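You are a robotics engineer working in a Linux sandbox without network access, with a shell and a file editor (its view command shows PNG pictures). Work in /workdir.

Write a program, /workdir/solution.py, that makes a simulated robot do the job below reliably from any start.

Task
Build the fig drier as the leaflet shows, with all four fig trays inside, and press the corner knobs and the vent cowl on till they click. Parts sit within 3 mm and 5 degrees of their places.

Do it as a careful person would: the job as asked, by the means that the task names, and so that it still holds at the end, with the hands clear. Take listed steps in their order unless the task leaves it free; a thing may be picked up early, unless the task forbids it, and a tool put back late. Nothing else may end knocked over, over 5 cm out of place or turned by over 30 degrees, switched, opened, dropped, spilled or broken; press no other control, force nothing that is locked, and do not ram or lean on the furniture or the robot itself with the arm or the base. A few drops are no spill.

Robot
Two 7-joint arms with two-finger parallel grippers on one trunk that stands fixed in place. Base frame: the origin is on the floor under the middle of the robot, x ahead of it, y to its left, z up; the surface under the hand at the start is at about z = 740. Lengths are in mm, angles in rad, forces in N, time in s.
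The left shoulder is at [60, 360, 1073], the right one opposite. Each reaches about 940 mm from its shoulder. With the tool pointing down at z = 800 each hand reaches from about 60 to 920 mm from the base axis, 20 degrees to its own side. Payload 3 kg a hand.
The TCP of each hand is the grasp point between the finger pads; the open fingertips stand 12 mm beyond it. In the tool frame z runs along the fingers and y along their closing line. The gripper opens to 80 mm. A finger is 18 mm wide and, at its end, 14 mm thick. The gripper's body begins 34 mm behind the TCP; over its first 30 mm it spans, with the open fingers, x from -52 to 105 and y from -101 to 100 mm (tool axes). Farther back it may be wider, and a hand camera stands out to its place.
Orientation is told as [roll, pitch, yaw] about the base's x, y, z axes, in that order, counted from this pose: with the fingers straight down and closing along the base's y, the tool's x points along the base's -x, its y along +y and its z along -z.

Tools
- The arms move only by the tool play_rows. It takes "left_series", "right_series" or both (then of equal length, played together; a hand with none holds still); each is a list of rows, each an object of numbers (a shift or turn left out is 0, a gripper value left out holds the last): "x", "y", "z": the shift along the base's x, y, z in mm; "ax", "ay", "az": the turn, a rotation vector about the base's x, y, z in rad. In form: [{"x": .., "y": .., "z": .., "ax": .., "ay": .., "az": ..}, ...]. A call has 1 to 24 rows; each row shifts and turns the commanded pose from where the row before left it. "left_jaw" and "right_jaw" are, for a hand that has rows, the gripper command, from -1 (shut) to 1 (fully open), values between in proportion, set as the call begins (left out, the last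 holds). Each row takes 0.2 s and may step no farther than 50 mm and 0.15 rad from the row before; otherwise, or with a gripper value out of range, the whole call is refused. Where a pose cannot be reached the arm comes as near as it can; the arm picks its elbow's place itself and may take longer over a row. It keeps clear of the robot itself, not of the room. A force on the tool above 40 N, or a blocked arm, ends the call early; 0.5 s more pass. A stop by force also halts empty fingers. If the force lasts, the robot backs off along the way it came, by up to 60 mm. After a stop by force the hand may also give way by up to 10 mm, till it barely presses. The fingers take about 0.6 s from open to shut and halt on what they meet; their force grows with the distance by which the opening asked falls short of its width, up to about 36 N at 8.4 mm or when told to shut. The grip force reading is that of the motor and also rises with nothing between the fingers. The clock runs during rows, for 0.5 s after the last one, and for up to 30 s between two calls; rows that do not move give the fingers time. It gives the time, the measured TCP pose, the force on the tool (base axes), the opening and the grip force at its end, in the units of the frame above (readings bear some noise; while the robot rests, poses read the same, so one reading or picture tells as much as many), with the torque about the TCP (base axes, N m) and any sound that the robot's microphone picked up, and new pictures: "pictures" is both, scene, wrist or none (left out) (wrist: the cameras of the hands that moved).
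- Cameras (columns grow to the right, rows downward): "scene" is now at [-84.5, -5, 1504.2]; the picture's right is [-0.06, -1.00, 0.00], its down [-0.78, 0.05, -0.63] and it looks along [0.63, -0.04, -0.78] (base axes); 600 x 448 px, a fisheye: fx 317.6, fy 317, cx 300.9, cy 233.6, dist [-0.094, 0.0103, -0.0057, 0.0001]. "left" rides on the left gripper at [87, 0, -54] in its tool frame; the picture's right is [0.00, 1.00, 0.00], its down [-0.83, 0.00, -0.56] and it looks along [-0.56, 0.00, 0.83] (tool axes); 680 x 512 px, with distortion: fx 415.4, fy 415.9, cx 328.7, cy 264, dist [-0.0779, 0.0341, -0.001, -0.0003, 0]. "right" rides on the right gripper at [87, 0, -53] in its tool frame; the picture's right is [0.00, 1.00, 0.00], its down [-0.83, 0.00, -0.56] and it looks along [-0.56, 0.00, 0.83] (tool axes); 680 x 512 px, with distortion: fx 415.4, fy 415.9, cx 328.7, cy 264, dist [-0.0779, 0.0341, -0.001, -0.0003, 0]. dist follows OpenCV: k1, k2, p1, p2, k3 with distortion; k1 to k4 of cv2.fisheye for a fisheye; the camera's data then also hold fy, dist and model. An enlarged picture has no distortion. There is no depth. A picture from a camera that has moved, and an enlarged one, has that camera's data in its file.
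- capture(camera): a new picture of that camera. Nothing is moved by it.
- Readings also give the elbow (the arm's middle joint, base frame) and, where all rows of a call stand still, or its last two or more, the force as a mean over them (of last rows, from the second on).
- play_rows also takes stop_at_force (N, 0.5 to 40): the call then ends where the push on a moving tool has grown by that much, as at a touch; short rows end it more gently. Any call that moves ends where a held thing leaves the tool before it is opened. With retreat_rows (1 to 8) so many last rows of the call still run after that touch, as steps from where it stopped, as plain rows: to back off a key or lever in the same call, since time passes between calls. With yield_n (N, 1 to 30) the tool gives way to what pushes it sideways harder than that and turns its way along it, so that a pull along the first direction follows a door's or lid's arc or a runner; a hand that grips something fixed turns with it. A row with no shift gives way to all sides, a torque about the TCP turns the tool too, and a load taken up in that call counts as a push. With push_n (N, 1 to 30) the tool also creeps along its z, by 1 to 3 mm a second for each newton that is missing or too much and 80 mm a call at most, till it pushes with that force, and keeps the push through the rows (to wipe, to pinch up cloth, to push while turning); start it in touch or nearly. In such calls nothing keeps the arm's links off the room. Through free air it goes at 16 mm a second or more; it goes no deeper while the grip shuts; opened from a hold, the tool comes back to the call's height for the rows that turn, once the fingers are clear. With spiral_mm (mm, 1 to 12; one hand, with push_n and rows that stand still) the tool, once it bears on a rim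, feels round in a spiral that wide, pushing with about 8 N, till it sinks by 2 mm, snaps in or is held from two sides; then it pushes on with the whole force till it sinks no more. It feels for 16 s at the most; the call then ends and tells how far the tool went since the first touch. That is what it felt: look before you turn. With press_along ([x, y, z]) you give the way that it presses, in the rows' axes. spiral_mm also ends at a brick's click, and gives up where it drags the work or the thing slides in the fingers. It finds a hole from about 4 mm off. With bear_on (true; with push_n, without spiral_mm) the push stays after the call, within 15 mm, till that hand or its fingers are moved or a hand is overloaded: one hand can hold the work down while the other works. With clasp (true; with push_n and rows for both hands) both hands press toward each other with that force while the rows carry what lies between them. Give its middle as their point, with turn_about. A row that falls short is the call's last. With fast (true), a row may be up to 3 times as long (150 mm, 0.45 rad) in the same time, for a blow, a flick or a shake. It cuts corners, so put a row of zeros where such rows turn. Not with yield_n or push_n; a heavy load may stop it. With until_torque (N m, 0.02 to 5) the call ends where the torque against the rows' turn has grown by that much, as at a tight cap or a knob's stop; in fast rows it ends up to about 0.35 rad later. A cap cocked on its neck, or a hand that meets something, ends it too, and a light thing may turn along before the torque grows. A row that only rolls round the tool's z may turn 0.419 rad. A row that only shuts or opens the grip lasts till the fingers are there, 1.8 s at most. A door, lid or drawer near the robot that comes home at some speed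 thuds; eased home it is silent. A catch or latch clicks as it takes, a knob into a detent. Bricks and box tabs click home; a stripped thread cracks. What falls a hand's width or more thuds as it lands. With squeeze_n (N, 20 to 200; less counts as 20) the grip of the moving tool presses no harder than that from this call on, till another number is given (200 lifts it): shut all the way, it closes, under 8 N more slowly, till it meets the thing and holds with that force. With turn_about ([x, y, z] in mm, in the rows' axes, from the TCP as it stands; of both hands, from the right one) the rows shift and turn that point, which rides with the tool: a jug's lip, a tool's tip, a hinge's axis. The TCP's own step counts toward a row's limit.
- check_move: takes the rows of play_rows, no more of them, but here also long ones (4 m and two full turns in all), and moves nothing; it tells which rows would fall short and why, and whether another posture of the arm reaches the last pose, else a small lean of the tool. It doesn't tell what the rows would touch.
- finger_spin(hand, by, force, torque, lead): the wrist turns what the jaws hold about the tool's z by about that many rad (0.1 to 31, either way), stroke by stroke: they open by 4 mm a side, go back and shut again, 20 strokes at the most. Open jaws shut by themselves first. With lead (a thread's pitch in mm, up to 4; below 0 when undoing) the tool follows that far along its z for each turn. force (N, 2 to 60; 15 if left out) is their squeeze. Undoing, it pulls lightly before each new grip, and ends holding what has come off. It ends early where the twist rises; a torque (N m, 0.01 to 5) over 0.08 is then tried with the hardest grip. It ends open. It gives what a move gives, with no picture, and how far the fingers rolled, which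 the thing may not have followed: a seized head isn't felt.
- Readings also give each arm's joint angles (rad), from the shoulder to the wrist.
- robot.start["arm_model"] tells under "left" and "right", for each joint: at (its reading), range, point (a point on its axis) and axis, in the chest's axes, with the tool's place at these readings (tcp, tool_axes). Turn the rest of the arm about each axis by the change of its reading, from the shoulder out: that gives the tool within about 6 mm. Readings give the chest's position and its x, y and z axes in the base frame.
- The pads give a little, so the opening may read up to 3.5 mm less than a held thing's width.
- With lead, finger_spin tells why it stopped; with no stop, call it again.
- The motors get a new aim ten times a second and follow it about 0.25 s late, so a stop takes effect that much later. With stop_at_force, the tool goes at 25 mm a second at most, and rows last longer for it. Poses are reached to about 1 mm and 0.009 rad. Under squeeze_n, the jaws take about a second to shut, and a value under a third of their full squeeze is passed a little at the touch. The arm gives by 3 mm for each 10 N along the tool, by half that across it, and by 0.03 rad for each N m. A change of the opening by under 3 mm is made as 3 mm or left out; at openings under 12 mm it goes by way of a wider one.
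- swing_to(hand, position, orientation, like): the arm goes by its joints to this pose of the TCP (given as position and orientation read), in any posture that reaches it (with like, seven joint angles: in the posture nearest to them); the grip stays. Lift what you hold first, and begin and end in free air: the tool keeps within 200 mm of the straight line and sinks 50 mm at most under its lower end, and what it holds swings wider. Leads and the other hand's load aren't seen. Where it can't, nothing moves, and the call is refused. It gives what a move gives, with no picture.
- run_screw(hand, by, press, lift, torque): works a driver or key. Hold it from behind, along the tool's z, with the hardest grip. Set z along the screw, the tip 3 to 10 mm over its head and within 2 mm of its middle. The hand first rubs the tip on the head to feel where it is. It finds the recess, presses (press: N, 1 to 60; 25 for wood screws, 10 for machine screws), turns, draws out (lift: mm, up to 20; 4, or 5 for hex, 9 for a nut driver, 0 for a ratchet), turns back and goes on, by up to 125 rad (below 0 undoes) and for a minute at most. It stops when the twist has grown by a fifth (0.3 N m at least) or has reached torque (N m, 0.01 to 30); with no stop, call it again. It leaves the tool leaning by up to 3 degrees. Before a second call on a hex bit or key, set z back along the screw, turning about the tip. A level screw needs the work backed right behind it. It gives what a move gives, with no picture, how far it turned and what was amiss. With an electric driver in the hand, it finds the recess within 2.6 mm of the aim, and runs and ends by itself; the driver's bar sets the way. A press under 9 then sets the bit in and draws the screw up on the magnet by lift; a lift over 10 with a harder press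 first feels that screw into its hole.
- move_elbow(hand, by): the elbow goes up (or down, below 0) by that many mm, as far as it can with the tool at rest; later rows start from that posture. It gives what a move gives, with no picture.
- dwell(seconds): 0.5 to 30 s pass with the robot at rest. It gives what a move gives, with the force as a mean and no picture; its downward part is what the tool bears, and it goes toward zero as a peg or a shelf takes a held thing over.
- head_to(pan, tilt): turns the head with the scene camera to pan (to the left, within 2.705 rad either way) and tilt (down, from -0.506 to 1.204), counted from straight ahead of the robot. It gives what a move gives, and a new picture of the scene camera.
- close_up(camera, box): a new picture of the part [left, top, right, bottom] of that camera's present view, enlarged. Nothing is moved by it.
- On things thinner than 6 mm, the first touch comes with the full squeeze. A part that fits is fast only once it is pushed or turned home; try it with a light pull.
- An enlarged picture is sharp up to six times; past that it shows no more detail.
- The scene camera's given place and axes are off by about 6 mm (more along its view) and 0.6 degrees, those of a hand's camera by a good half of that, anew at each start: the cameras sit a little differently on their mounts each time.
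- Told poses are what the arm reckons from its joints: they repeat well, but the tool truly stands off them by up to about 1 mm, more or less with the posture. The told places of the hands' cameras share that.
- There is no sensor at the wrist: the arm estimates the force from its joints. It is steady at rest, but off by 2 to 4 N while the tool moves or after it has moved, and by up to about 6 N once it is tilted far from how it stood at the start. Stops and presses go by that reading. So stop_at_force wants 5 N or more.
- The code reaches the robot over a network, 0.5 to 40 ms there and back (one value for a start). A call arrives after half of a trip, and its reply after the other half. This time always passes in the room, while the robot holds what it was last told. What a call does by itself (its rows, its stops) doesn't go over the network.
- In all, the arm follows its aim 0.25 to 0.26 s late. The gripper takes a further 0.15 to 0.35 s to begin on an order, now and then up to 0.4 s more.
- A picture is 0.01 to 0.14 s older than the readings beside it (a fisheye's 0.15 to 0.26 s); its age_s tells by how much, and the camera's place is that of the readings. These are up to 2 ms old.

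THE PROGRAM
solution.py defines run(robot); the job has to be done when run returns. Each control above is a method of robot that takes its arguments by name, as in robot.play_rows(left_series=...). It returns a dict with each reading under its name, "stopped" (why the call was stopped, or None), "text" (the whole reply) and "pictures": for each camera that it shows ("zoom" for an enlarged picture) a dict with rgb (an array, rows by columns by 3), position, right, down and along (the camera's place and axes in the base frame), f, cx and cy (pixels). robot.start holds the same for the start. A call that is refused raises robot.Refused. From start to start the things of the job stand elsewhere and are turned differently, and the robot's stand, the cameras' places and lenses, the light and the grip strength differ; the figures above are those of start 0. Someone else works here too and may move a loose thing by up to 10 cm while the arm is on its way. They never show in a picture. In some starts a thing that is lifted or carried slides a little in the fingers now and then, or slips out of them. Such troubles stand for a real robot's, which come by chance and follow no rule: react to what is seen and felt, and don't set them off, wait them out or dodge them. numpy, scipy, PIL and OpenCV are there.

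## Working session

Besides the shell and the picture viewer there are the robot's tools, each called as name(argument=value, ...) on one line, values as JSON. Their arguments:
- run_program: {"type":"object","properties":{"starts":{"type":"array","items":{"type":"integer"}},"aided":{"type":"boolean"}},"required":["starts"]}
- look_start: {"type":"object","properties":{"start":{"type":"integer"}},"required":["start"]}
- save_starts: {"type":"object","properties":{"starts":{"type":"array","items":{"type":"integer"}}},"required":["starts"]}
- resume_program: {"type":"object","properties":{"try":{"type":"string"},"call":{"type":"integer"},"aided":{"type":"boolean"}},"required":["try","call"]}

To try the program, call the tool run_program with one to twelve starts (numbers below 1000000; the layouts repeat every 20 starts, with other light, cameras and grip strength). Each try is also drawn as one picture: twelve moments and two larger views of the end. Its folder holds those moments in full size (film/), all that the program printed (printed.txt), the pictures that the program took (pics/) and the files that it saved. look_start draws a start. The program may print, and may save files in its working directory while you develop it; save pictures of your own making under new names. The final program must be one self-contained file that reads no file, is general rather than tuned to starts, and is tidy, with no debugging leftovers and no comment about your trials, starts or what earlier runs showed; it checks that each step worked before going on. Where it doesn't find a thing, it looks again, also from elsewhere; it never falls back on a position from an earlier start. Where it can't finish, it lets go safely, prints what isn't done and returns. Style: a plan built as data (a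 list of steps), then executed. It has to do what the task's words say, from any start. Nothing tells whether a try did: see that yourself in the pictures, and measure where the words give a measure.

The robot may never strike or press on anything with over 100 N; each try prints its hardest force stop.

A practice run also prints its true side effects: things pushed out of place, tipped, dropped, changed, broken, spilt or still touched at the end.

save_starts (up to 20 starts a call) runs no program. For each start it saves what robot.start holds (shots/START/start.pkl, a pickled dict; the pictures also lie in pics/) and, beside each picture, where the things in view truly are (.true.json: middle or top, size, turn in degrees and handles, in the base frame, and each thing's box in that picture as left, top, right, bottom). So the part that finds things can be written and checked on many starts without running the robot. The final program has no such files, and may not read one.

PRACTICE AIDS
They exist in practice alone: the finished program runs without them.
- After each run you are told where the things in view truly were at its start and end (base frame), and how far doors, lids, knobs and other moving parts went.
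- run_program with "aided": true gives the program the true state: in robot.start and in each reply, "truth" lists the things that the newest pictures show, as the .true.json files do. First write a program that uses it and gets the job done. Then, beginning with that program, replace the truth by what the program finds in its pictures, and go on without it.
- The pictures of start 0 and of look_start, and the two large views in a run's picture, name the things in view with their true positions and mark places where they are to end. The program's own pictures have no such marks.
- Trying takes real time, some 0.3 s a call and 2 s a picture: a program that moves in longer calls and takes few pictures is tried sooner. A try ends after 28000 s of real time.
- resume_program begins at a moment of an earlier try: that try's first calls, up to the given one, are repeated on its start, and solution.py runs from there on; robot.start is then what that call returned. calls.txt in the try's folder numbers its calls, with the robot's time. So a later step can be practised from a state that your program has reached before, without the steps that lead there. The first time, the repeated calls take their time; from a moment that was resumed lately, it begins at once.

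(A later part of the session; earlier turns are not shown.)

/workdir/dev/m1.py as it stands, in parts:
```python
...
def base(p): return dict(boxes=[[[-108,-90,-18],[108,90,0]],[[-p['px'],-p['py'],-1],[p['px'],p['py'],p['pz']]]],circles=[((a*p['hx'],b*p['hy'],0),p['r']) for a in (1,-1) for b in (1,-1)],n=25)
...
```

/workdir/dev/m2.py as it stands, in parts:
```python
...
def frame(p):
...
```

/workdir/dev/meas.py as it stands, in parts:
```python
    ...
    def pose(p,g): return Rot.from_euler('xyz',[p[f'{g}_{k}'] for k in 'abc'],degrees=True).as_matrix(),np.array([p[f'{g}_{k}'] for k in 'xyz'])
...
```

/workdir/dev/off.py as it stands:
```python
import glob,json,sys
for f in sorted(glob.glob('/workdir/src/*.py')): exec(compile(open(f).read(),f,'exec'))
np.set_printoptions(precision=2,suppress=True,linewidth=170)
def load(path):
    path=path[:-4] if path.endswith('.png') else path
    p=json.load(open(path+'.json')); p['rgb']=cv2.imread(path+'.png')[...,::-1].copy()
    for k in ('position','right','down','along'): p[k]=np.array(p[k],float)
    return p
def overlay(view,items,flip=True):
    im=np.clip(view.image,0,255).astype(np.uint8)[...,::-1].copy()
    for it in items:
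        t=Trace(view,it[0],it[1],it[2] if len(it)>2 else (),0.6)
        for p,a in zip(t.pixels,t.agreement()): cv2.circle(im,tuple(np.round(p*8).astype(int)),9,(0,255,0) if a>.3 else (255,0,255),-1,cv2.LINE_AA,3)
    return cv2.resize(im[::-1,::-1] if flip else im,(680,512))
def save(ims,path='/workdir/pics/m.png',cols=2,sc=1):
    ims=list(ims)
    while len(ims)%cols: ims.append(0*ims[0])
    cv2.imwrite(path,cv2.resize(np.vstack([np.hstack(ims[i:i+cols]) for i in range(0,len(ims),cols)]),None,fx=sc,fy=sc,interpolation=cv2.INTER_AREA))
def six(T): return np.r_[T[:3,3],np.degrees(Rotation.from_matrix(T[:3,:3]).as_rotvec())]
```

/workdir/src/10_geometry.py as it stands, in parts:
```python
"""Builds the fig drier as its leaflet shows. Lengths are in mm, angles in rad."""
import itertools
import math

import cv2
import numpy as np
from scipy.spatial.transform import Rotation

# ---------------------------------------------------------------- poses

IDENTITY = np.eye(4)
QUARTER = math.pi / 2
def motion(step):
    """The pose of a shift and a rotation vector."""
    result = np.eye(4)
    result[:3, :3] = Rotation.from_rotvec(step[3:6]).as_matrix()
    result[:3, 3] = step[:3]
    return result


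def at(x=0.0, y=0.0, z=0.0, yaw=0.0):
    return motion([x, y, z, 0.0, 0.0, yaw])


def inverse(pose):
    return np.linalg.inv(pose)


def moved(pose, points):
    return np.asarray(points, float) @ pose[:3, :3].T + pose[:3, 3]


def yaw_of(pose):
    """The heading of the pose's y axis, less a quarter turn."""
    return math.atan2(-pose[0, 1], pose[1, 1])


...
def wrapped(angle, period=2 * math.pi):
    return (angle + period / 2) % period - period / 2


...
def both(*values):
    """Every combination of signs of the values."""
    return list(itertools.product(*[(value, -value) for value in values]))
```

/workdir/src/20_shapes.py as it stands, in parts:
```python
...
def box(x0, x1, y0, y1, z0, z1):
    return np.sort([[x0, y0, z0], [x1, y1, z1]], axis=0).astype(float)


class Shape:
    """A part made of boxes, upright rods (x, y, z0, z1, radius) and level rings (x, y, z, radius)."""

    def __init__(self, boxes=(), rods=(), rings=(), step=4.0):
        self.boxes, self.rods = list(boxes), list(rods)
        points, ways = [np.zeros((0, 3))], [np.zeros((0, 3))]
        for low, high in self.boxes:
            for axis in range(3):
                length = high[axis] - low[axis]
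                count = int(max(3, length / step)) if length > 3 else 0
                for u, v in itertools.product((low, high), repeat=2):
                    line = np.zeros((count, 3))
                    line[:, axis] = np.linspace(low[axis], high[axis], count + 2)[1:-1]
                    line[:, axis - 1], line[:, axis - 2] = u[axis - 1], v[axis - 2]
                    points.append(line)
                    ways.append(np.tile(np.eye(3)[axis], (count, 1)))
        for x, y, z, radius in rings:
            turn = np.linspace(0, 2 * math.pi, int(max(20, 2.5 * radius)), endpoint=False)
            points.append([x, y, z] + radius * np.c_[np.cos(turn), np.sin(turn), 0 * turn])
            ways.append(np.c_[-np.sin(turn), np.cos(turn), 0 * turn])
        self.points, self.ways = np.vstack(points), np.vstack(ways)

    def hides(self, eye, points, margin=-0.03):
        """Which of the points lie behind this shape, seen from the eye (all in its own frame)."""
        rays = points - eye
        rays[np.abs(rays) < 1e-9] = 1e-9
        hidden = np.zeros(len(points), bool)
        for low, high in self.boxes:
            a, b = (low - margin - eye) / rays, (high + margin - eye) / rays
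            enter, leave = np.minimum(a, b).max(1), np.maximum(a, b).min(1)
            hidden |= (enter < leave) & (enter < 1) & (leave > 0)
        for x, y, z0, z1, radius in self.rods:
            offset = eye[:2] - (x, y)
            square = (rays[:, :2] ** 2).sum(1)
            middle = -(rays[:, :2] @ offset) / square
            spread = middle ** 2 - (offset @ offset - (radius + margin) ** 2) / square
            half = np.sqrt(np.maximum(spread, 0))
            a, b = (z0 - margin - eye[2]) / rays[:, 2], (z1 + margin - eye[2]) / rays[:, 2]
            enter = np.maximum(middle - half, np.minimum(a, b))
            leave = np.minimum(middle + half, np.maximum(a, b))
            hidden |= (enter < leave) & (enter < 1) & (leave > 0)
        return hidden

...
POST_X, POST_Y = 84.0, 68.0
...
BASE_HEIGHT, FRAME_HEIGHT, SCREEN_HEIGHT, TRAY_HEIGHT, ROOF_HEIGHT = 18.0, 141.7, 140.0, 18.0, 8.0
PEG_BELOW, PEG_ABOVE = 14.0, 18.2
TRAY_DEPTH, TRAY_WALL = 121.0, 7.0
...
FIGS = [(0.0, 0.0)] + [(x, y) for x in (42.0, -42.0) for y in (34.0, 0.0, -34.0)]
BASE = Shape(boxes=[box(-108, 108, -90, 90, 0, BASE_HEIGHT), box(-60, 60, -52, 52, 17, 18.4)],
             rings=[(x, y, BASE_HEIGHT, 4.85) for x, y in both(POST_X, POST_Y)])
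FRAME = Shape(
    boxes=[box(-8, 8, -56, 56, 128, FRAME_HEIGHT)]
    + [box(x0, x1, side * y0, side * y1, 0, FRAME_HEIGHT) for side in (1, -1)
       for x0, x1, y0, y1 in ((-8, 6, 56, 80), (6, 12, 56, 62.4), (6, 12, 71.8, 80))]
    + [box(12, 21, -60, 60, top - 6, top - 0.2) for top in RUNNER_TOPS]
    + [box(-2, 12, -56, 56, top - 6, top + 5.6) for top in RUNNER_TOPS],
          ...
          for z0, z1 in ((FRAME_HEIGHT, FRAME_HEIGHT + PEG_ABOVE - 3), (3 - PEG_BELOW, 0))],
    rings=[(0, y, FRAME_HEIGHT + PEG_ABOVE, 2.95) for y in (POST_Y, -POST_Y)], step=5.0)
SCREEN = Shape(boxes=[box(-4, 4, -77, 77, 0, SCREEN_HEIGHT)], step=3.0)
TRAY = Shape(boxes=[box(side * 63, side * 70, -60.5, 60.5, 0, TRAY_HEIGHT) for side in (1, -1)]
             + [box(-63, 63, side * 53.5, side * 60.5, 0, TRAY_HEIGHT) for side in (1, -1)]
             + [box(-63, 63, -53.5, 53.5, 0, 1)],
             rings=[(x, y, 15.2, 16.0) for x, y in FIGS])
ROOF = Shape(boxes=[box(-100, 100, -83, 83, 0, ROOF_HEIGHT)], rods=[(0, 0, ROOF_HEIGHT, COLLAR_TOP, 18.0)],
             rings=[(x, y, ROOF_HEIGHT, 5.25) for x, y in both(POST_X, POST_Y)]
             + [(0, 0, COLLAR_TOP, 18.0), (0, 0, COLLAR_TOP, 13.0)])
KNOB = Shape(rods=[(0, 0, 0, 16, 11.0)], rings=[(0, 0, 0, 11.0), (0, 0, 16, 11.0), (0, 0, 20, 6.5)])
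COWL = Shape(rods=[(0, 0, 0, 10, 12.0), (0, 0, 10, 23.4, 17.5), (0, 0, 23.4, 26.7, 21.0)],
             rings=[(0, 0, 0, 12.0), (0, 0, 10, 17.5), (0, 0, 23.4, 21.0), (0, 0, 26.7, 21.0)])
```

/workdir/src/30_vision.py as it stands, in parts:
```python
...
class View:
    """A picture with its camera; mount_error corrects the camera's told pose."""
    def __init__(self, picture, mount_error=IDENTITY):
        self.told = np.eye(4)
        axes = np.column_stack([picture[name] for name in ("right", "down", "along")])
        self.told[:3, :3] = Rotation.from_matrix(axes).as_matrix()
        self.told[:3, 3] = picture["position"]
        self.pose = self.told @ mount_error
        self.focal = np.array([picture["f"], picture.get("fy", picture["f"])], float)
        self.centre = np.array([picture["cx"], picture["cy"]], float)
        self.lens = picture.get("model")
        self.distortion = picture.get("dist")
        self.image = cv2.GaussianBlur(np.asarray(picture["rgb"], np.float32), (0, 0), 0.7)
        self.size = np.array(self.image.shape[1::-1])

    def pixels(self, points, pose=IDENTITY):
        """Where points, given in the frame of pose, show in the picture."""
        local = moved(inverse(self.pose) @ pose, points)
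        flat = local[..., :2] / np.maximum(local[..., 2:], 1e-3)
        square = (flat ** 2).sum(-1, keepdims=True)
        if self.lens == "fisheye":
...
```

View /workdir/pics/m.png

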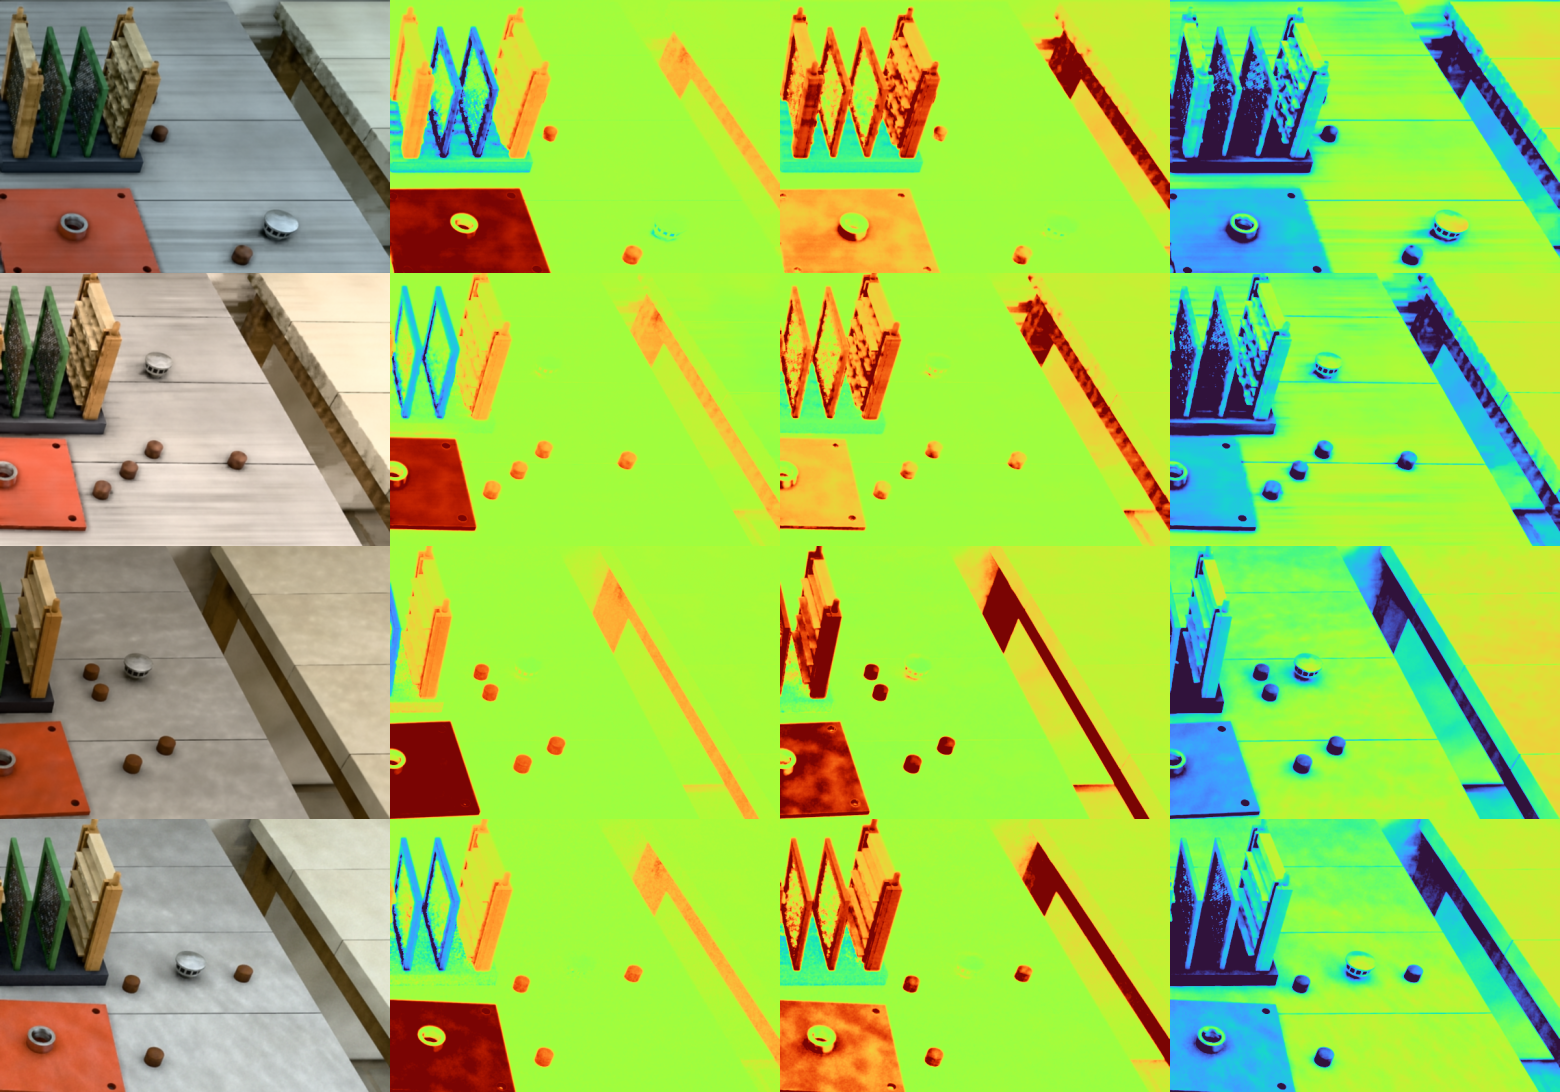

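```bash
cd /workdir && cat > src/40_finding.py <<'EOF'
# ---------------------------------------------------------------- finding parts by their colours


def ramp(value, low, high):
    return np.clip((value - low) / (high - low), 0, 1).astype(np.float32)


def tones(image):
    """For each pixel, how much it has each of the parts' colours, judged against the table's grey."""
    logs = np.log(image + 6)
    colour = np.dstack([logs[..., 0] - logs[..., 1], logs[..., 1] - logs[..., 2], logs[..., 1]])
    sample, grey = colour[::4, ::4].reshape(-1, 3), np.zeros(3)
    sample = sample[sample[:, 2] > np.percentile(sample[:, 2], 95) - 1.0]
    for width in (0.3, 0.15, 0.1):
        near = (np.abs(sample[:, :2] - grey[:2]) < width).all(1)
        if near.sum() > 50:
            grey = np.median(sample[near], 0)
    red, yellow, light = np.moveaxis(colour - grey, 2, 0)
    warm = ramp(red + 0.25 * yellow, 0.1, 0.22) * ramp(red, -0.02, 0.06)
    maps = {"red": ramp(red, 0.33, 0.5), "warm": warm, "green": ramp(-red, 0.12, 0.24),
            "wood": warm * ramp(-red, -0.6, -0.45), "brown": ramp(red, 0.12, 0.22) * ramp(-light, 0.1, 0.35),
            "dark": ramp(-light, 0.3, 0.8) * (1 - warm), "light": ramp(light, -0.45, -0.15) * (1 - warm)}
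    return {**maps, **{"not " + name: 1 - value for name, value in maps.items()}}


def circle(radius, z, count=8):
    return [(radius * math.cos(turn), radius * math.sin(turn), z) for turn in np.arange(count) * 2 * math.pi / count]


def spread_out(z, *points):
    return [(x, y, z) for point in points for x, y in set(both(*point))]


# Colours that a part shows, and where. The first entry holds however the part is turned.
# Round parts have their x toward the camera.
BASE_MARKS = [("dark", circle(36, 18, 6)), ("wood", spread_out(18, (70, 0), (0, 62), (100, 0), (0, 82))),
              ("dark", spread_out(18, (54, 46))), ("wood", spread_out(18, (102, 50), (60, 84), (102, 84))),
              ("not wood", spread_out(18, (56, 25), (25, 48)))]
ROOF_MARKS = [("red", circle(55, 8, 6)), ("red", spread_out(8, (94, 77), (94, 30), (40, 77))),
              ("not red", circle(15, 24, 6)), ("not red", spread_out(8, (114, 50), (60, 97)))]
TRAY_MARKS = [("red", circle(6, 15, 4)), ("red", spread_out(15, (42, 0), (42, 34))),
              ("not red", spread_out(15, (0, 34), (21, 17), (21, 40))),
              ("red", spread_out(15, (36, 34), (48, 34), (42, 28), (42, 40))),
              ("wood", spread_out(18, (66.5, 0), (66.5, 40), (0, 57), (40, 57)))]
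FRAME_MARKS = [("wood", [(0, 0, 140)]), ("wood", spread_out(140, (0, 30), (0, 74))),
               ("wood", spread_out(8, (0, 78)) + spread_out(70, (0, 78)) + spread_out(152, (0, 68))),
               ("not wood", spread_out(170, (0, 74)) + spread_out(140, (17, 76)))]
SCREEN_MARKS = [("green", [(0, 0, 139)]), ("green", spread_out(139, (0, 30), (0, 72))),
                ("green", [(0, y, z) for y in (74, -74) for z in (25, 70, 110)]),
                ("not green", spread_out(141, (0, 88), (11, 70)))]
KNOB_MARKS = [("brown", [(0, 0, 10)]), ("brown", [(0, 7, 10), (0, -7, 10), (8, 0, 6), (-3, 0, 17)]),
              ("not warm", [(0, 18, 10), (0, -18, 10), (22, 0, 0), (-20, 0, 20)]),
              ("not warm", [(14, 15, 2), (14, -15, 2), (-14, 15, 18), (-14, -15, 18)]),
              ("light", circle(34, 8))]
COWL_MARKS = [("dark", [(17, y, 15) for y in (-8, -4, 0, 4, 8)]), ("light", circle(12, 30, 6)),
              ("light", [(0, 32, 10), (0, -32, 10), (30, 0, 0), (20, 24, 0), (20, -24, 0), (-32, 0, 26)]),
              ("not dark", [(17, y, 15) for y in (-34, -28, 28, 34)]), ("not warm", circle(26, 12))]


def likeness(views, marks, spots):
    """How well the views show these marks at each spot (x, y, z, yaw); unseen marks count half."""
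    score = np.ones(len(spots))
    for tone, points in marks:
        alive = np.flatnonzero(score > 0.1)
        x, y, z = np.array(points, float).T
        cos, sin = np.cos(spots[alive, 3:]), np.sin(spots[alive, 3:])
        places = spots[alive, None, :3] + np.dstack([cos * x - sin * y, sin * x + cos * y, z + 0 * cos])
        total, seen = np.full(places.shape[:2], 0.005), np.full(places.shape[:2], 0.01)
        for view in views:
            pixels = view.pixels(places)
            inside = view.inside(pixels)
            total[inside] += view.tone(tone)[tuple(pixels[inside].round().astype(int).T[::-1])]
            seen += inside
        score[alive] *= (total / seen).mean(1)
    return score * (score > 0.1)


def search(views, kind, low, high, z, cell=3.0):
    """Poses between two corners at which the views show a kind's colours, each with its score."""
    x, y = (grid.ravel() for grid in np.mgrid[low[0]:high[0]:cell, low[1]:high[1]:cell])
    eye = views[0].pose[:3, 3]
    spots = np.c_[x, y, z + 0 * x, np.arctan2(eye[1] - y, eye[0] - x)]
    spots = spots[likeness(views, kind.marks[:1], spots) > kind.least_likeness + 0.3]
    if not kind.round:
        turns = np.arange(0, math.pi, math.radians(5))
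        spots = np.c_[np.repeat(spots[:, :3], len(turns), 0), np.tile(turns, len(spots))]
    score = likeness(views, kind.marks, spots)
    found = []
    while len(found) < 12 and score.max(initial=0) > kind.least_likeness:
        best = spots[score.argmax()]
        offsets = np.c_[spots[:, :3] - best[:3], wrapped(spots[:, 3] - best[3], math.pi)]
        distance = np.linalg.norm(offsets[:, :2], axis=1)
        weight = np.maximum(score - 0.8 * score.max(), 0) * (distance < 15) * (np.abs(offsets[:, 3]) < 0.3)
        found.append((at(*(best + weight @ offsets / weight.sum())), float(score.max())))
        score = score * (distance > kind.spacing)
    return found


EOF
python3 - <<'EOF'
import re
p='/workdir/src/30_vision.py'; s=open(p).read()
s=s.replace("""        self.size = np.array(self.image.shape[1::-1])
""","""        self.size = np.array(self.image.shape[1::-1])
        self.tones = None

    def tone(self, name):
        self.tones = self.tones or tones(self.image)
        return self.tones[name]
""")
open(p,'w').write(s)
EOF
cat > dev/f1.py <<'EOF'
exec(open('/workdir/dev/off.py').read())
import time
from types import SimpleNamespace as K
kinds={'drier base':K(marks=BASE_MARKS,round=False,spacing=150,z=740,shape=BASE),'drier roof':K(marks=ROOF_MARKS,round=False,spacing=150,z=740,shape=ROOF),
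'fig tray':K(marks=TRAY_MARKS,round=False,spacing=100,z=740,shape=TRAY),'side frame':K(marks=FRAME_MARKS,round=False,spacing=60,z=762,shape=FRAME),
'fly screen':K(marks=SCREEN_MARKS,round=False,spacing=35,z=745,shape=SCREEN),'corner knob':K(marks=KNOB_MARKS,round=True,spacing=20,z=740,shape=KNOB),'vent cowl':K(marks=COWL_MARKS,round=True,spacing=35,z=740,shape=COWL)}
for s in (0,1,9,10,12,17):
    V=[View(load(z)) for z in sorted(glob.glob(f'/workdir/runs/007_start{s}/pics/*_zoom.png'))[:3]]
    T=json.load(open(f'/workdir/runs/007_start{s}/truth.json'))
    for n,k in kinds.items():
        k.least_likeness=0.12
        t0=time.time();F=search(V,k,(490,-720),(980,720),k.z);o=[]
        for p,q in F[:7]:
            t=min([t for t in T if t['name']==n],key=lambda t:np.linalg.norm(p[:2,3]-t['centre'][:2]));e=p[:2,3]-t['centre'][:2]
            ye=0 if k.round else wrapped(np.degrees(yaw_of(p))-t['yaw']+(90 if n=='fly screen' else 0),180)
            o.append(f'{q:.2f}'+(f'({e[0]:.0f},{e[1]:.0f},{ye:.0f})' if np.linalg.norm(e)<35 else f'!![{p[0,3]:.0f},{p[1,3]:.0f}]'))
        print(s,n,f'{time.time()-t0:.1f}s',*o)
EOF
python3 dev/f1.py
```

```text
0 drier base 2.5s 0.98(-11,0,-2) 0.25!![788,-318] 0.21!![955,-353]
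0 drier roof 1.3s 0.98(-8,1,-1) 0.15!![730,140] 0.14!![556,147]
0 fig tray 2.4s 0.60(-14,-4,0) 0.52(-10,-7,-0) 0.52(-10,-2,1) 0.51(-15,-7,0)
0 side frame 3.0s 0.62(-6,8,-0) 0.62!![686,-209] 0.55!![574,-120] 0.55!![681,-348] 0.49!![650,-42] 0.49!![787,-369] 0.47!![622,158]
0 fly screen 1.5s 0.98(-23,7,0) 0.74(15,16,-17) 0.68(-18,2,0) 0.60!![710,-273] 0.49!![670,-262] 0.47!![763,-318] 0.44!![758,-278]
0 corner knob 0.1s 0.98(-6,-1,0) 0.98(-8,4,0) 0.73(-16,5,0) 0.28!![965,274] 0.27(-1,-3,0) 0.27!![605,155] 0.26!![537,-371]
0 vent cowl 0.2s 0.98(-15,9,0) 0.86!![931,370] 0.67!![949,-7] 0.60!![931,331] 0.54!![937,217] 0.49!![940,163] 0.49!![856,51]
1 drier base 2.1s 0.98(1,12,0) 0.27!![802,-305] 0.25!![955,-339]
1 drier roof 1.3s 0.98(-1,13,-1) 0.13!![540,76] 0.12!![735,-395]
1 fig tray 2.4s 0.58(0,12,-1) 0.53(3,11,-1) 0.51(0,9,2) 0.48(0,12,1)
1 side frame 2.8s 0.68!![685,-55] 0.68!![693,-198] 0.61!![598,-117] 0.59!![835,-198] 0.54!![607,16] 0.52!![689,-339] 0.49!![630,-578]
1 fly screen 1.2s 0.98(-10,15,0) 0.70!![872,-307] 0.68(-6,12,0) 0.51!![769,-270] 0.50!![727,-261] 0.47!![695,-291] 0.45!![744,-309]
1 corner knob 0.1s 0.98(-2,16,0) 0.98(-3,20,0) 0.98(-7,17,0) 0.98(1,14,0) 0.46(10,13,0) 0.36!![631,144] 0.33(9,8,0)
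1 vent cowl 0.2s 0.98(-10,20,0) 0.49!![871,46] 0.34!![871,81] 0.33!![679,643] 0.31!![733,-453] 0.31!![556,-429] 0.29!![691,-441]
9 drier base 2.1s 0.98(18,8,1) 0.29!![831,-261] 0.14!![978,-291]
9 drier roof 1.3s 0.98(10,6,-1) 0.15!![970,245]
9 fig tray 2.7s 0.51(24,13,-1) 0.49(19,14,3) 0.43(15,12,-1) 0.41(12,11,2)
9 side frame 3.0s 0.97!![764,-27] 0.61!![730,-167] 0.47!![692,-304] 0.46!![669,-91] 0.46!![691,40] 0.41(-18,13,1) 0.41!![733,-94]
9 fly screen 1.2s 0.98(6,5,0) 0.66(5,6,0) 0.51!![895,-270] 0.49!![706,-252] 0.49!![704,-210] 0.41!![784,-235] 0.41!![889,-228]
9 corner knob 0.1s 0.98(5,7,0) 0.98(6,6,0) 0.98(7,7,0) 0.90(10,3,0) 0.65(19,-1,0) 0.53(18,0,0) 0.39(21,4,0)
9 vent cowl 0.2s 0.75(3,10,0) 0.59!![979,138] 0.31!![515,416] 0.30!![689,-517] 0.30!![655,174] 0.29!![889,304] 0.29!![499,-140]
10 drier base 1.2s 0.31!![826,-184] 0.15(-7,-13,-1)
10 drier roof 1.5s 0.98(-4,-17,-0) 0.14!![637,366] 0.12!![829,420]
10 fig tray 2.7s 0.70(-15,-13,1) 0.68(-13,-16,1) 0.56(-14,-14,0) 0.52(-11,-15,2)
10 side frame 3.5s 0.60!![755,-96] 0.57(-25,-8,0) 0.55!![677,74] 0.55!![706,-243] 0.53!![670,309] 0.49!![527,-501] 0.47!![674,140]
10 fly screen 1.3s 0.82(-5,-14,0) 0.82(-5,-13,0) 0.55!![866,-147] 0.55!![790,-189] 0.51(29,-18,0) 0.49!![694,-134] 0.42!![694,-179]
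10 corner knob 0.1s 0.98(-3,-18,0) 0.98(-3,-20,0) 0.81(-6,-17,0) 0.67(4,-19,0) 0.53(9,-28,0) 0.39!![688,321] 0.36!![685,189]
10 vent cowl 0.2s 0.81!![931,474] 0.78!![949,280] 0.70(-8,-17,0) 0.62!![934,431] 0.59!![945,318] 0.56!![952,243] 0.54!![964,95]
12 drier base 1.9s 0.98(-4,3,1) 0.26!![882,-273]
12 drier roof 1.5s 0.98(-2,2,1) 0.16!![772,399] 0.12!![547,-28]
12 fig tray 2.5s 0.49(-8,0,-2) 0.47(-4,-1,-2) 0.46(-8,-4,1) 0.42(-7,1,1)
12 side frame 3.0s 0.66!![675,-12] 0.65!![701,-167] 0.55!![600,-79] 0.55!![685,-306] 0.49!![604,53] 0.49!![661,-555] 0.49(-10,22,-15)
12 fly screen 1.2s 0.98(-10,4,0) 0.81(-10,2,0) 0.61!![876,-269] 0.46!![691,-253] 0.45!![690,-210] 0.44!![751,-232] 0.41(34,3,-6)
12 corner knob 0.1s 0.98(-1,1,0) 0.98(-1,1,0) 0.87(-2,2,0) 0.53(11,-5,0) 0.45!![721,186] 0.39!![538,-327] 0.36(-18,10,0)
12 vent cowl 0.2s 0.93(-8,7,0) 0.78!![949,58] 0.65!![963,190] 0.59!![970,263] 0.59!![946,24] 0.53!![979,359] 0.26!![594,-657]
17 drier base 1.5s 0.98(-14,6,1) 0.25!![857,-154]
17 drier roof 1.2s 0.98(-11,7,-1) 0.14!![604,670]
17 fig tray 2.4s 0.53(-18,-1,-1) 0.50(-12,-3,2) 0.47(-10,3,1) 0.47(-18,7,-1)
17 side frame 2.7s 0.80!![685,102] 0.59!![745,-74] 0.59!![608,170] 0.56!![681,-207] 0.54!![679,-67] 0.52!![793,-215] 0.48!![584,-471]
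17 fly screen 1.1s 0.82(-20,11,0) 0.82(-21,10,0) 0.61(16,7,0) 0.55!![769,-120] 0.51(19,18,-10) 0.49!![688,-159] 0.49!![686,-111]
17 corner knob 0.1s 0.98(-11,5,0) 0.98(-10,14,0) 0.98(-12,13,0) 0.95(-9,11,0) 0.36!![592,210] 0.35!![661,648] 0.33!![542,-220]
17 vent cowl 0.2s 0.84!![970,480] 0.79(-17,11,0) 0.73!![951,301] 0.70!![972,519] 0.69!![959,378] 0.63!![940,141] 0.58!![956,336]
```

```bash
cd /workdir && python3 - <<'EOF'
p='/workdir/src/10_geometry.py'; s=open(p).read()
s=s.replace("""import itertools
import math

import cv2
import numpy as np
from scipy.spatial.transform import Rotation
""","""import itertools
import math
from dataclasses import dataclass, field

import cv2
import numpy as np
from scipy.optimize import least_squares
from scipy.spatial.transform import Rotation
""")
s=s.replace('''def at(x=0.0''','''def step_of(pose):
    """The shift and the rotation vector of a pose."""
    return np.r_[pose[:3, 3], Rotation.from_matrix(pose[:3, :3]).as_rotvec()]


def at(x=0.0''')
s=s.replace('''def inverse(pose):''','''def pitched(angle):
    return motion([0.0, 0.0, 0.0, 0.0, angle, 0.0])


def raised(pose, height):
    return at(z=height) @ pose


def inverse(pose):''')
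open(p,'w').write(s)

p='/workdir/src/20_shapes.py'; s=open(p).read()
s=s.replace('''    """A part made of boxes, upright rods (x, y, z0, z1, radius) and level rings (x, y, z, radius)."""

    def __init__(self, boxes=(), rods=(), rings=(), step=4.0):
        self.boxes, self.rods = list(boxes), list(rods)
''','''    """Boxes, upright rods (x, y, z0, z1, radius), level rings (x, y, z, radius) and edgeless meshes."""

    def __init__(self, boxes=(), rods=(), rings=(), meshes=(), step=4.0):
        self.boxes, self.rods = [*boxes, *meshes], list(rods)
''')
s=s.replace('''        for low, high in self.boxes:
            for axis in range(3):''','''        for low, high in boxes:
            for axis in range(3):''')
s=s.replace('''    def hides(self''','''    @staticmethod
    def joined(members):
        """One shape of several (shape, pose), each turned by whole quarters at most."""
        whole = Shape()
        for shape, pose in members:
            whole.boxes += [np.sort(moved(pose, corners), axis=0) for corners in shape.boxes]
            whole.rods += [(*moved(pose, (x, y, z0)), z1 + pose[2, 3], radius) for x, y, z0, z1, radius in shape.rods]
            whole.points = np.vstack([whole.points, moved(pose, shape.points)])
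            whole.ways = np.vstack([whole.ways, shape.ways @ pose[:3, :3].T])
        return whole

    def contains(self, points, margin):
        """Whether any of the points lies within the margin of one of the boxes."""
        return any(((points > low - margin) & (points < high + margin)).all(1).any() for low, high in self.boxes)

    def gap(self, points):
        """How far the nearest of the points lies outside the shape's level outline."""
        return float((np.abs(points[..., :2]) - np.abs(self.points[:, :2]).max(0)).max(-1).min())

    def hides(self''')
s=s.replace('''    rings=[(0, y, FRAME_HEIGHT + PEG_ABOVE, 2.95) for y in (POST_Y, -POST_Y)], step=5.0)''','''    rings=[(0, y, FRAME_HEIGHT + PEG_ABOVE, 2.95) for y in (POST_Y, -POST_Y)],
    meshes=[box(-3, -2, -56, 56, 0, 128)], step=5.0)''')
s=s.replace('''             + [box(-63, 63, side * 53.5, side * 60.5, 0, TRAY_HEIGHT) for side in (1, -1)]
             + [box(-63, 63, -53.5, 53.5, 0, 1)],
             rings=[(x, y, 15.2, 16.0) for x, y in FIGS])''','''             + [box(-63, 63, side * 53.5, side * 60.5, 0, TRAY_HEIGHT) for side in (1, -1)],
             rings=[(x, y, 15.2, 16.0) for x, y in FIGS], meshes=[box(-63, 63, -53.5, 53.5, 0, 1)])''')
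s=s.rstrip('\n')+'''
RACK = Shape(boxes=[box(-106, 106, -90, 90, 0, 18)])


def hand_shape(opening):
    """The gripper about its grasp point: z is up the fingers, y across them, the camera is at -x."""
    fingers = [box(-half, half, side * opening / 2, side * (opening / 2 + thickness), z0, z1) for side in (1, -1)
               for half, thickness, z0, z1 in ((9, 14, -12, 2), (10, 20, 2, 14), (11, 26, 14, 34))]
    return Shape(boxes=fingers + [box(-32, 32, -101, 101, 34, 100), box(-105, 52, -17, 17, 36, 80),
                                  box(-48, 48, -48, 48, 100, 260), box(-35, 35, -88, 0, 95, 140)], step=40.0)


'''
open(p,'w').write(s)

p='/workdir/src/40_finding.py'; s=open(p).read()
a=s.index('def tones'); b=s.index('def circle')
s=s[:a]+'''def chroma(image, floor):
    """Red over green, green over blue and the brightness, as logarithms."""
    logs = np.log(image + floor)
    return np.dstack([logs[..., 0] - logs[..., 1], logs[..., 1] - logs[..., 2], logs[..., 1]])


def tones(image):
    """For each pixel, how much it has each of the parts' colours, judged against the table's grey."""
    sample = image[::4, ::4].reshape(-1, 3)
    sample = sample[sample[:, 1] > 0.37 * np.percentile(sample[:, 1], 95)]
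    casts, grey = chroma(sample, 6.0)[0, :, :2], np.full(3, 150.0)
    for width in (0.3, 0.15, 0.1):
        near = (np.abs(casts - chroma(grey, 6.0)[0, 0, :2]) < width).all(1)
        if near.sum() > 50:
            grey = np.median(sample[near], 0)
    red, yellow, light = np.moveaxis(chroma(image / grey, 0.08), 2, 0)
    warm = ramp(red + 0.25 * yellow, 0.1, 0.22) * ramp(red, 0.02, 0.1) * ramp(light, -1.8, -1.3)
    maps = {"red": ramp(red, 0.33, 0.48), "warm": warm, "green": ramp(-red, 0.1, 0.22),
            "wood": warm * ramp(-red, -0.6, -0.45), "brown": ramp(red, 0.12, 0.22) * ramp(-light, 0.05, 0.25),
            "dark": ramp(-light, 0.2, 0.7) * (1 - warm), "light": ramp(light, -0.4, -0.1) * (1 - warm)}
    return {**maps, **{"not " + name: 1 - value for name, value in maps.items()}}


'''+s[b:]
a=s.index('FRAME_MARKS ='); b=s.index('KNOB_MARKS =')
s=s[:a]+'''RACK_MARKS = [("not light", circle(12, 100, 4)), ("green", spread_out(144, (25, 0))),
              ("green", spread_out(144, (25, 40), (25, 72))), ("wood", spread_out(163, (80, 0), (80, 40), (80, 74))),
              ("green", [point for z in (40, 80, 120) for point in spread_out(z, (25, 75))]),
              ("not light", spread_out(18, (100, 84), (50, 84), (0, 84)))]
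'''+s[b:]
s=s.replace("kind.least_likeness + 0.3","0.4").replace("score.max(initial=0) > kind.least_likeness","score.max(initial=0) > LEAST_LIKENESS")
s=s.replace('''

def likeness(''','''LEAST_LIKENESS = 0.15


def likeness(''')
open(p,'w').write(s)
EOF
cat > src/50_kinds.py <<'EOF'
# ---------------------------------------------------------------- the parts of the kit


@dataclass(eq=False)
class Kind:
    """How a kind of part looks and how it is held. Grips are hand poses in the part's frame."""
    name: str
    count: int
    shape: Shape
    marks: list = None
    spacing: float = 150.0
    round: bool = False
    grips: list = field(default_factory=list)
    width: float = 0.0
    opening: float = 80.0
    play: tuple = (3.0, 0.5, 3.0, 0.02, 0.05, 0.01)
    least_agreement: float = 0.25


def round_grips(height, count=24):
    return [at(z=height, yaw=turn) for turn in np.arange(count) * 2 * math.pi / count]


def rail_grips(offset, height):
    """Across the top rail, toward the camera's end, so that the camera sees down that end."""
    return [at(0, side * offset, height, -side * QUARTER) for side in (1, -1)]


BASES = Kind("drier base", 1, BASE, BASE_MARKS)
RACKS = Kind("rack", 1, RACK, RACK_MARKS, least_agreement=0.0)
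ROOFS = Kind("drier roof", 1, ROOF, ROOF_MARKS, grips=round_grips(22.5, 4), width=36, opening=60,
             play=(1.0, 0.5, 2.0, 0.02, 0.05, 0.05))
TRAYS = Kind("fig tray", 4, TRAY, TRAY_MARKS, 100, width=TRAY_WALL, opening=28, play=(3.0, 0.5, 3.0, 0.05, 0.05, 0.02),
             grips=[at(0, side * (TRAY_DEPTH - TRAY_WALL) / 2, 17, yaw) for side in (1, -1) for yaw in (0, math.pi)])
KNOBS = Kind("corner knob", 4, KNOB, KNOB_MARKS, 24, True, round_grips(15), 22, 42, (1.0, 0.5, 1.0, 0.01, 0.05, 1e-4))
COWLS = Kind("vent cowl", 1, COWL, COWL_MARKS, 40, True, round_grips(28), 42, 62, (1.0, 0.5, 1.0, 0.01, 0.05, 1e-4))
FRAMES = Kind("side frame", 2, FRAME, grips=rail_grips(30, 136), width=16, opening=40)
SCREENS = Kind("fly screen", 2, SCREEN, grips=rail_grips(25, 140), width=8, opening=28)
ON_TABLE = (ROOFS, BASES, RACKS, TRAYS, KNOBS, COWLS)
IN_RACK = [(FRAMES, at(-80.5, 0, 22)), (FRAMES, at(80.5, 0, 22, math.pi)),
           (SCREENS, at(-25, 0, 5)), (SCREENS, at(25, 0, 5))]


@dataclass(eq=False)
class Part:
    """A part with its last known pose; once it is built in, seat is its pose on the base."""
    kind: Kind
    pose: np.ndarray
    seat: np.ndarray = None

    def points(self):
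        return moved(self.pose, self.kind.shape.points[::2])


EOF
cat > dev/f1.py <<'EOF'
exec(open('/workdir/dev/off.py').read())
import time
for s in (0,1,9,10,12,17):
    V=[View(load(z)) for z in sorted(glob.glob(f'/workdir/runs/007_start{s}/pics/*_zoom.png'))[:3]]
    T=json.load(open(f'/workdir/runs/007_start{s}/truth.json'))
    T.append(dict(name='rack',centre=np.mean([t['centre'] for t in T if t['name']=='fly screen'][:2],0),yaw=90))
    for k in ON_TABLE:
        n=k.name
        t0=time.time();F=search(V,k,(490,-720),(980,720),740);o=[]
        for p,q in F[:k.count+3]:
            p,ag=fit(V,k.shape,p,[5,5,.01,1e-4,1e-4,.04],reaches=(5,3,2,1.5))
            t=min([t for t in T if t['name']==n],key=lambda t:np.linalg.norm(p[:2,3]-t['centre'][:2]));e=p[:2,3]-t['centre'][:2]
            ye=0 if k.round else wrapped(np.degrees(yaw_of(p))-t['yaw'],180)
            o.append(f'{q:.2f}/{ag:.2f}'+(f'({e[0]:.0f},{e[1]:.0f},{ye:.0f})' if np.linalg.norm(e)<35 else f'!![{p[0,3]:.0f},{p[1,3]:.0f}]'))
        print(s,n[-5:],f'{time.time()-t0:.1f}s',*o)
EOF
python3 dev/f1.py
```

```text
0  roof 1.3s 0.98/0.49(-7,1,-0)
0  base 2.1s 0.98/0.31(-10,1,-1) 0.26/0.30!![859,-332]
0 rack 3.8s 0.63/0.40(-12,-0,-0) 0.24/0.14!![664,-280]
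0  tray 2.0s 0.57/0.51(-11,-3,0) 0.55/0.46(-7,-5,-0) 0.54/0.51(-12,-5,-0) 0.51/0.54(-7,-3,-0)
0  knob 0.1s 0.98/0.55(-7,-0,0) 0.98/0.58(-8,4,0) 0.73/0.63(-13,5,0) 0.34/0.41!![843,119] 0.30/0.30!![538,-371] 0.30/0.45!![605,156] 0.29/0.57!![856,388]
0  cowl 0.2s 0.98/0.35(-13,7,0) 0.88/0.24!![936,370] 0.72/0.26!![948,-6] 0.56/0.24!![932,323]
1  roof 1.2s 0.98/0.73(-1,13,-0)
1  base 1.9s 0.98/0.71(1,12,-0) 0.27/0.28!![806,-305] 0.24/0.31!![955,-339]
1 rack 3.0s 0.60/0.34(-2,11,-0)
1  tray 2.1s 0.54/0.71(3,12,-0) 0.51/0.80(4,12,-0) 0.50/0.74(3,12,0) 0.44/0.69(2,11,-0)
1  knob 0.1s 0.98/0.66(-1,15,0) 0.98/0.60(-2,18,0) 0.98/0.75(-2,15,0) 0.98/0.57(-2,15,0) 0.36/0.44!![615,358] 0.32/0.37!![633,144] 0.32/0.43!![631,447]
1  cowl 0.2s 0.98/0.42(-10,18,0) 0.63/0.19!![743,-449] 0.58/0.33!![606,626] 0.48/0.25!![874,44]
9  roof 1.3s 0.98/0.59(10,6,-1)
9  base 1.9s 0.98/0.46(15,7,-0) 0.29/0.36!![872,-268]
9 rack 3.2s 0.57/0.40(-7,4,-0)
9  tray 2.2s 0.49/0.60(24,13,-1) 0.47/0.54(20,10,-1) 0.40/0.52(14,9,-0) 0.39/0.58(18,13,-1)
9  knob 0.1s 0.98/0.79(9,5,0) 0.98/0.81(7,5,0) 0.98/0.76(9,5,0) 0.93/0.73(9,6,0) 0.37/0.45!![708,383] 0.36/0.35!![656,202] 0.34/0.51!![909,445]
9  cowl 0.2s 0.96/0.27(7,13,0) 0.58/0.22!![978,141] 0.41/0.20!![673,-372] 0.41/0.17!![692,-514]
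10  roof 1.3s 0.98/0.64(-4,-16,-0)
10  base 1.5s 0.58/0.79(-7,-13,0) 0.28/0.26!![825,-182]
10 rack 3.2s 0.54/0.35(-20,-13,1)
10  tray 2.3s 0.66/0.77(-10,-13,0) 0.64/0.81(-12,-12,1) 0.53/0.82(-13,-13,0) 0.47/0.90(-10,-13,0)
10  knob 0.1s 0.98/0.76(-1,-20,0) 0.98/0.80(-1,-21,0) 0.84/0.80(0,-19,0) 0.75/0.79(0,-19,0) 0.41/0.40!![687,324] 0.40/0.48!![658,452] 0.37/0.26!![691,186]
10  cowl 0.2s 0.83/0.23!![933,478] 0.79/0.22!![950,281] 0.74/0.32(-7,-16,0) 0.60/0.26!![931,429]
12  roof 1.3s 0.98/0.78(-1,1,0) 0.15/0.30!![770,398]
12  base 1.8s 0.98/0.80(-4,2,1) 0.25/0.30!![880,-277]
12 rack 3.2s 0.57/0.43(-18,-1,0)
12  tray 2.2s 0.43/0.82(-6,1,0) 0.41/0.73(-3,1,0) 0.38/0.84(-7,1,0) 0.35/0.75(-5,1,0)
12  knob 0.1s 0.98/0.80(-0,1,0) 0.98/0.82(-0,1,0) 0.90/0.79(-0,1,0) 0.40/0.29!![715,187] 0.40/0.27!![539,-326] 0.39/0.25!![692,-147] 0.35/0.27(18,-11,0)
12  cowl 0.2s 0.98/0.45(-3,4,0) 0.77/0.20!![951,57] 0.65/0.28!![964,186] 0.60/0.19!![967,267]
17  roof 1.3s 0.98/0.46(-9,6,0)
17  base 1.4s 0.98/0.48(-17,7,0) 0.25/0.28!![855,-155]
17 rack 2.9s 0.34/0.31(-29,4,-1)
17  tray 2.0s 0.47/0.60(-16,1,0) 0.45/0.59(-12,1,1) 0.40/0.42(-11,5,0) 0.38/0.57(-14,4,-0)
17  knob 0.1s 0.98/0.44(-10,6,0) 0.98/0.61(-9,14,0) 0.98/0.64(-11,12,0) 0.97/0.56(-8,11,0) 0.40/0.39!![661,649] 0.39/0.24!![663,-15] 0.36/0.36!![628,638]
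17  cowl 0.2s 0.88/0.43(-15,11,0) 0.88/0.28!![966,513] 0.85/0.28!![965,473] 0.82/0.28!![956,379]
```

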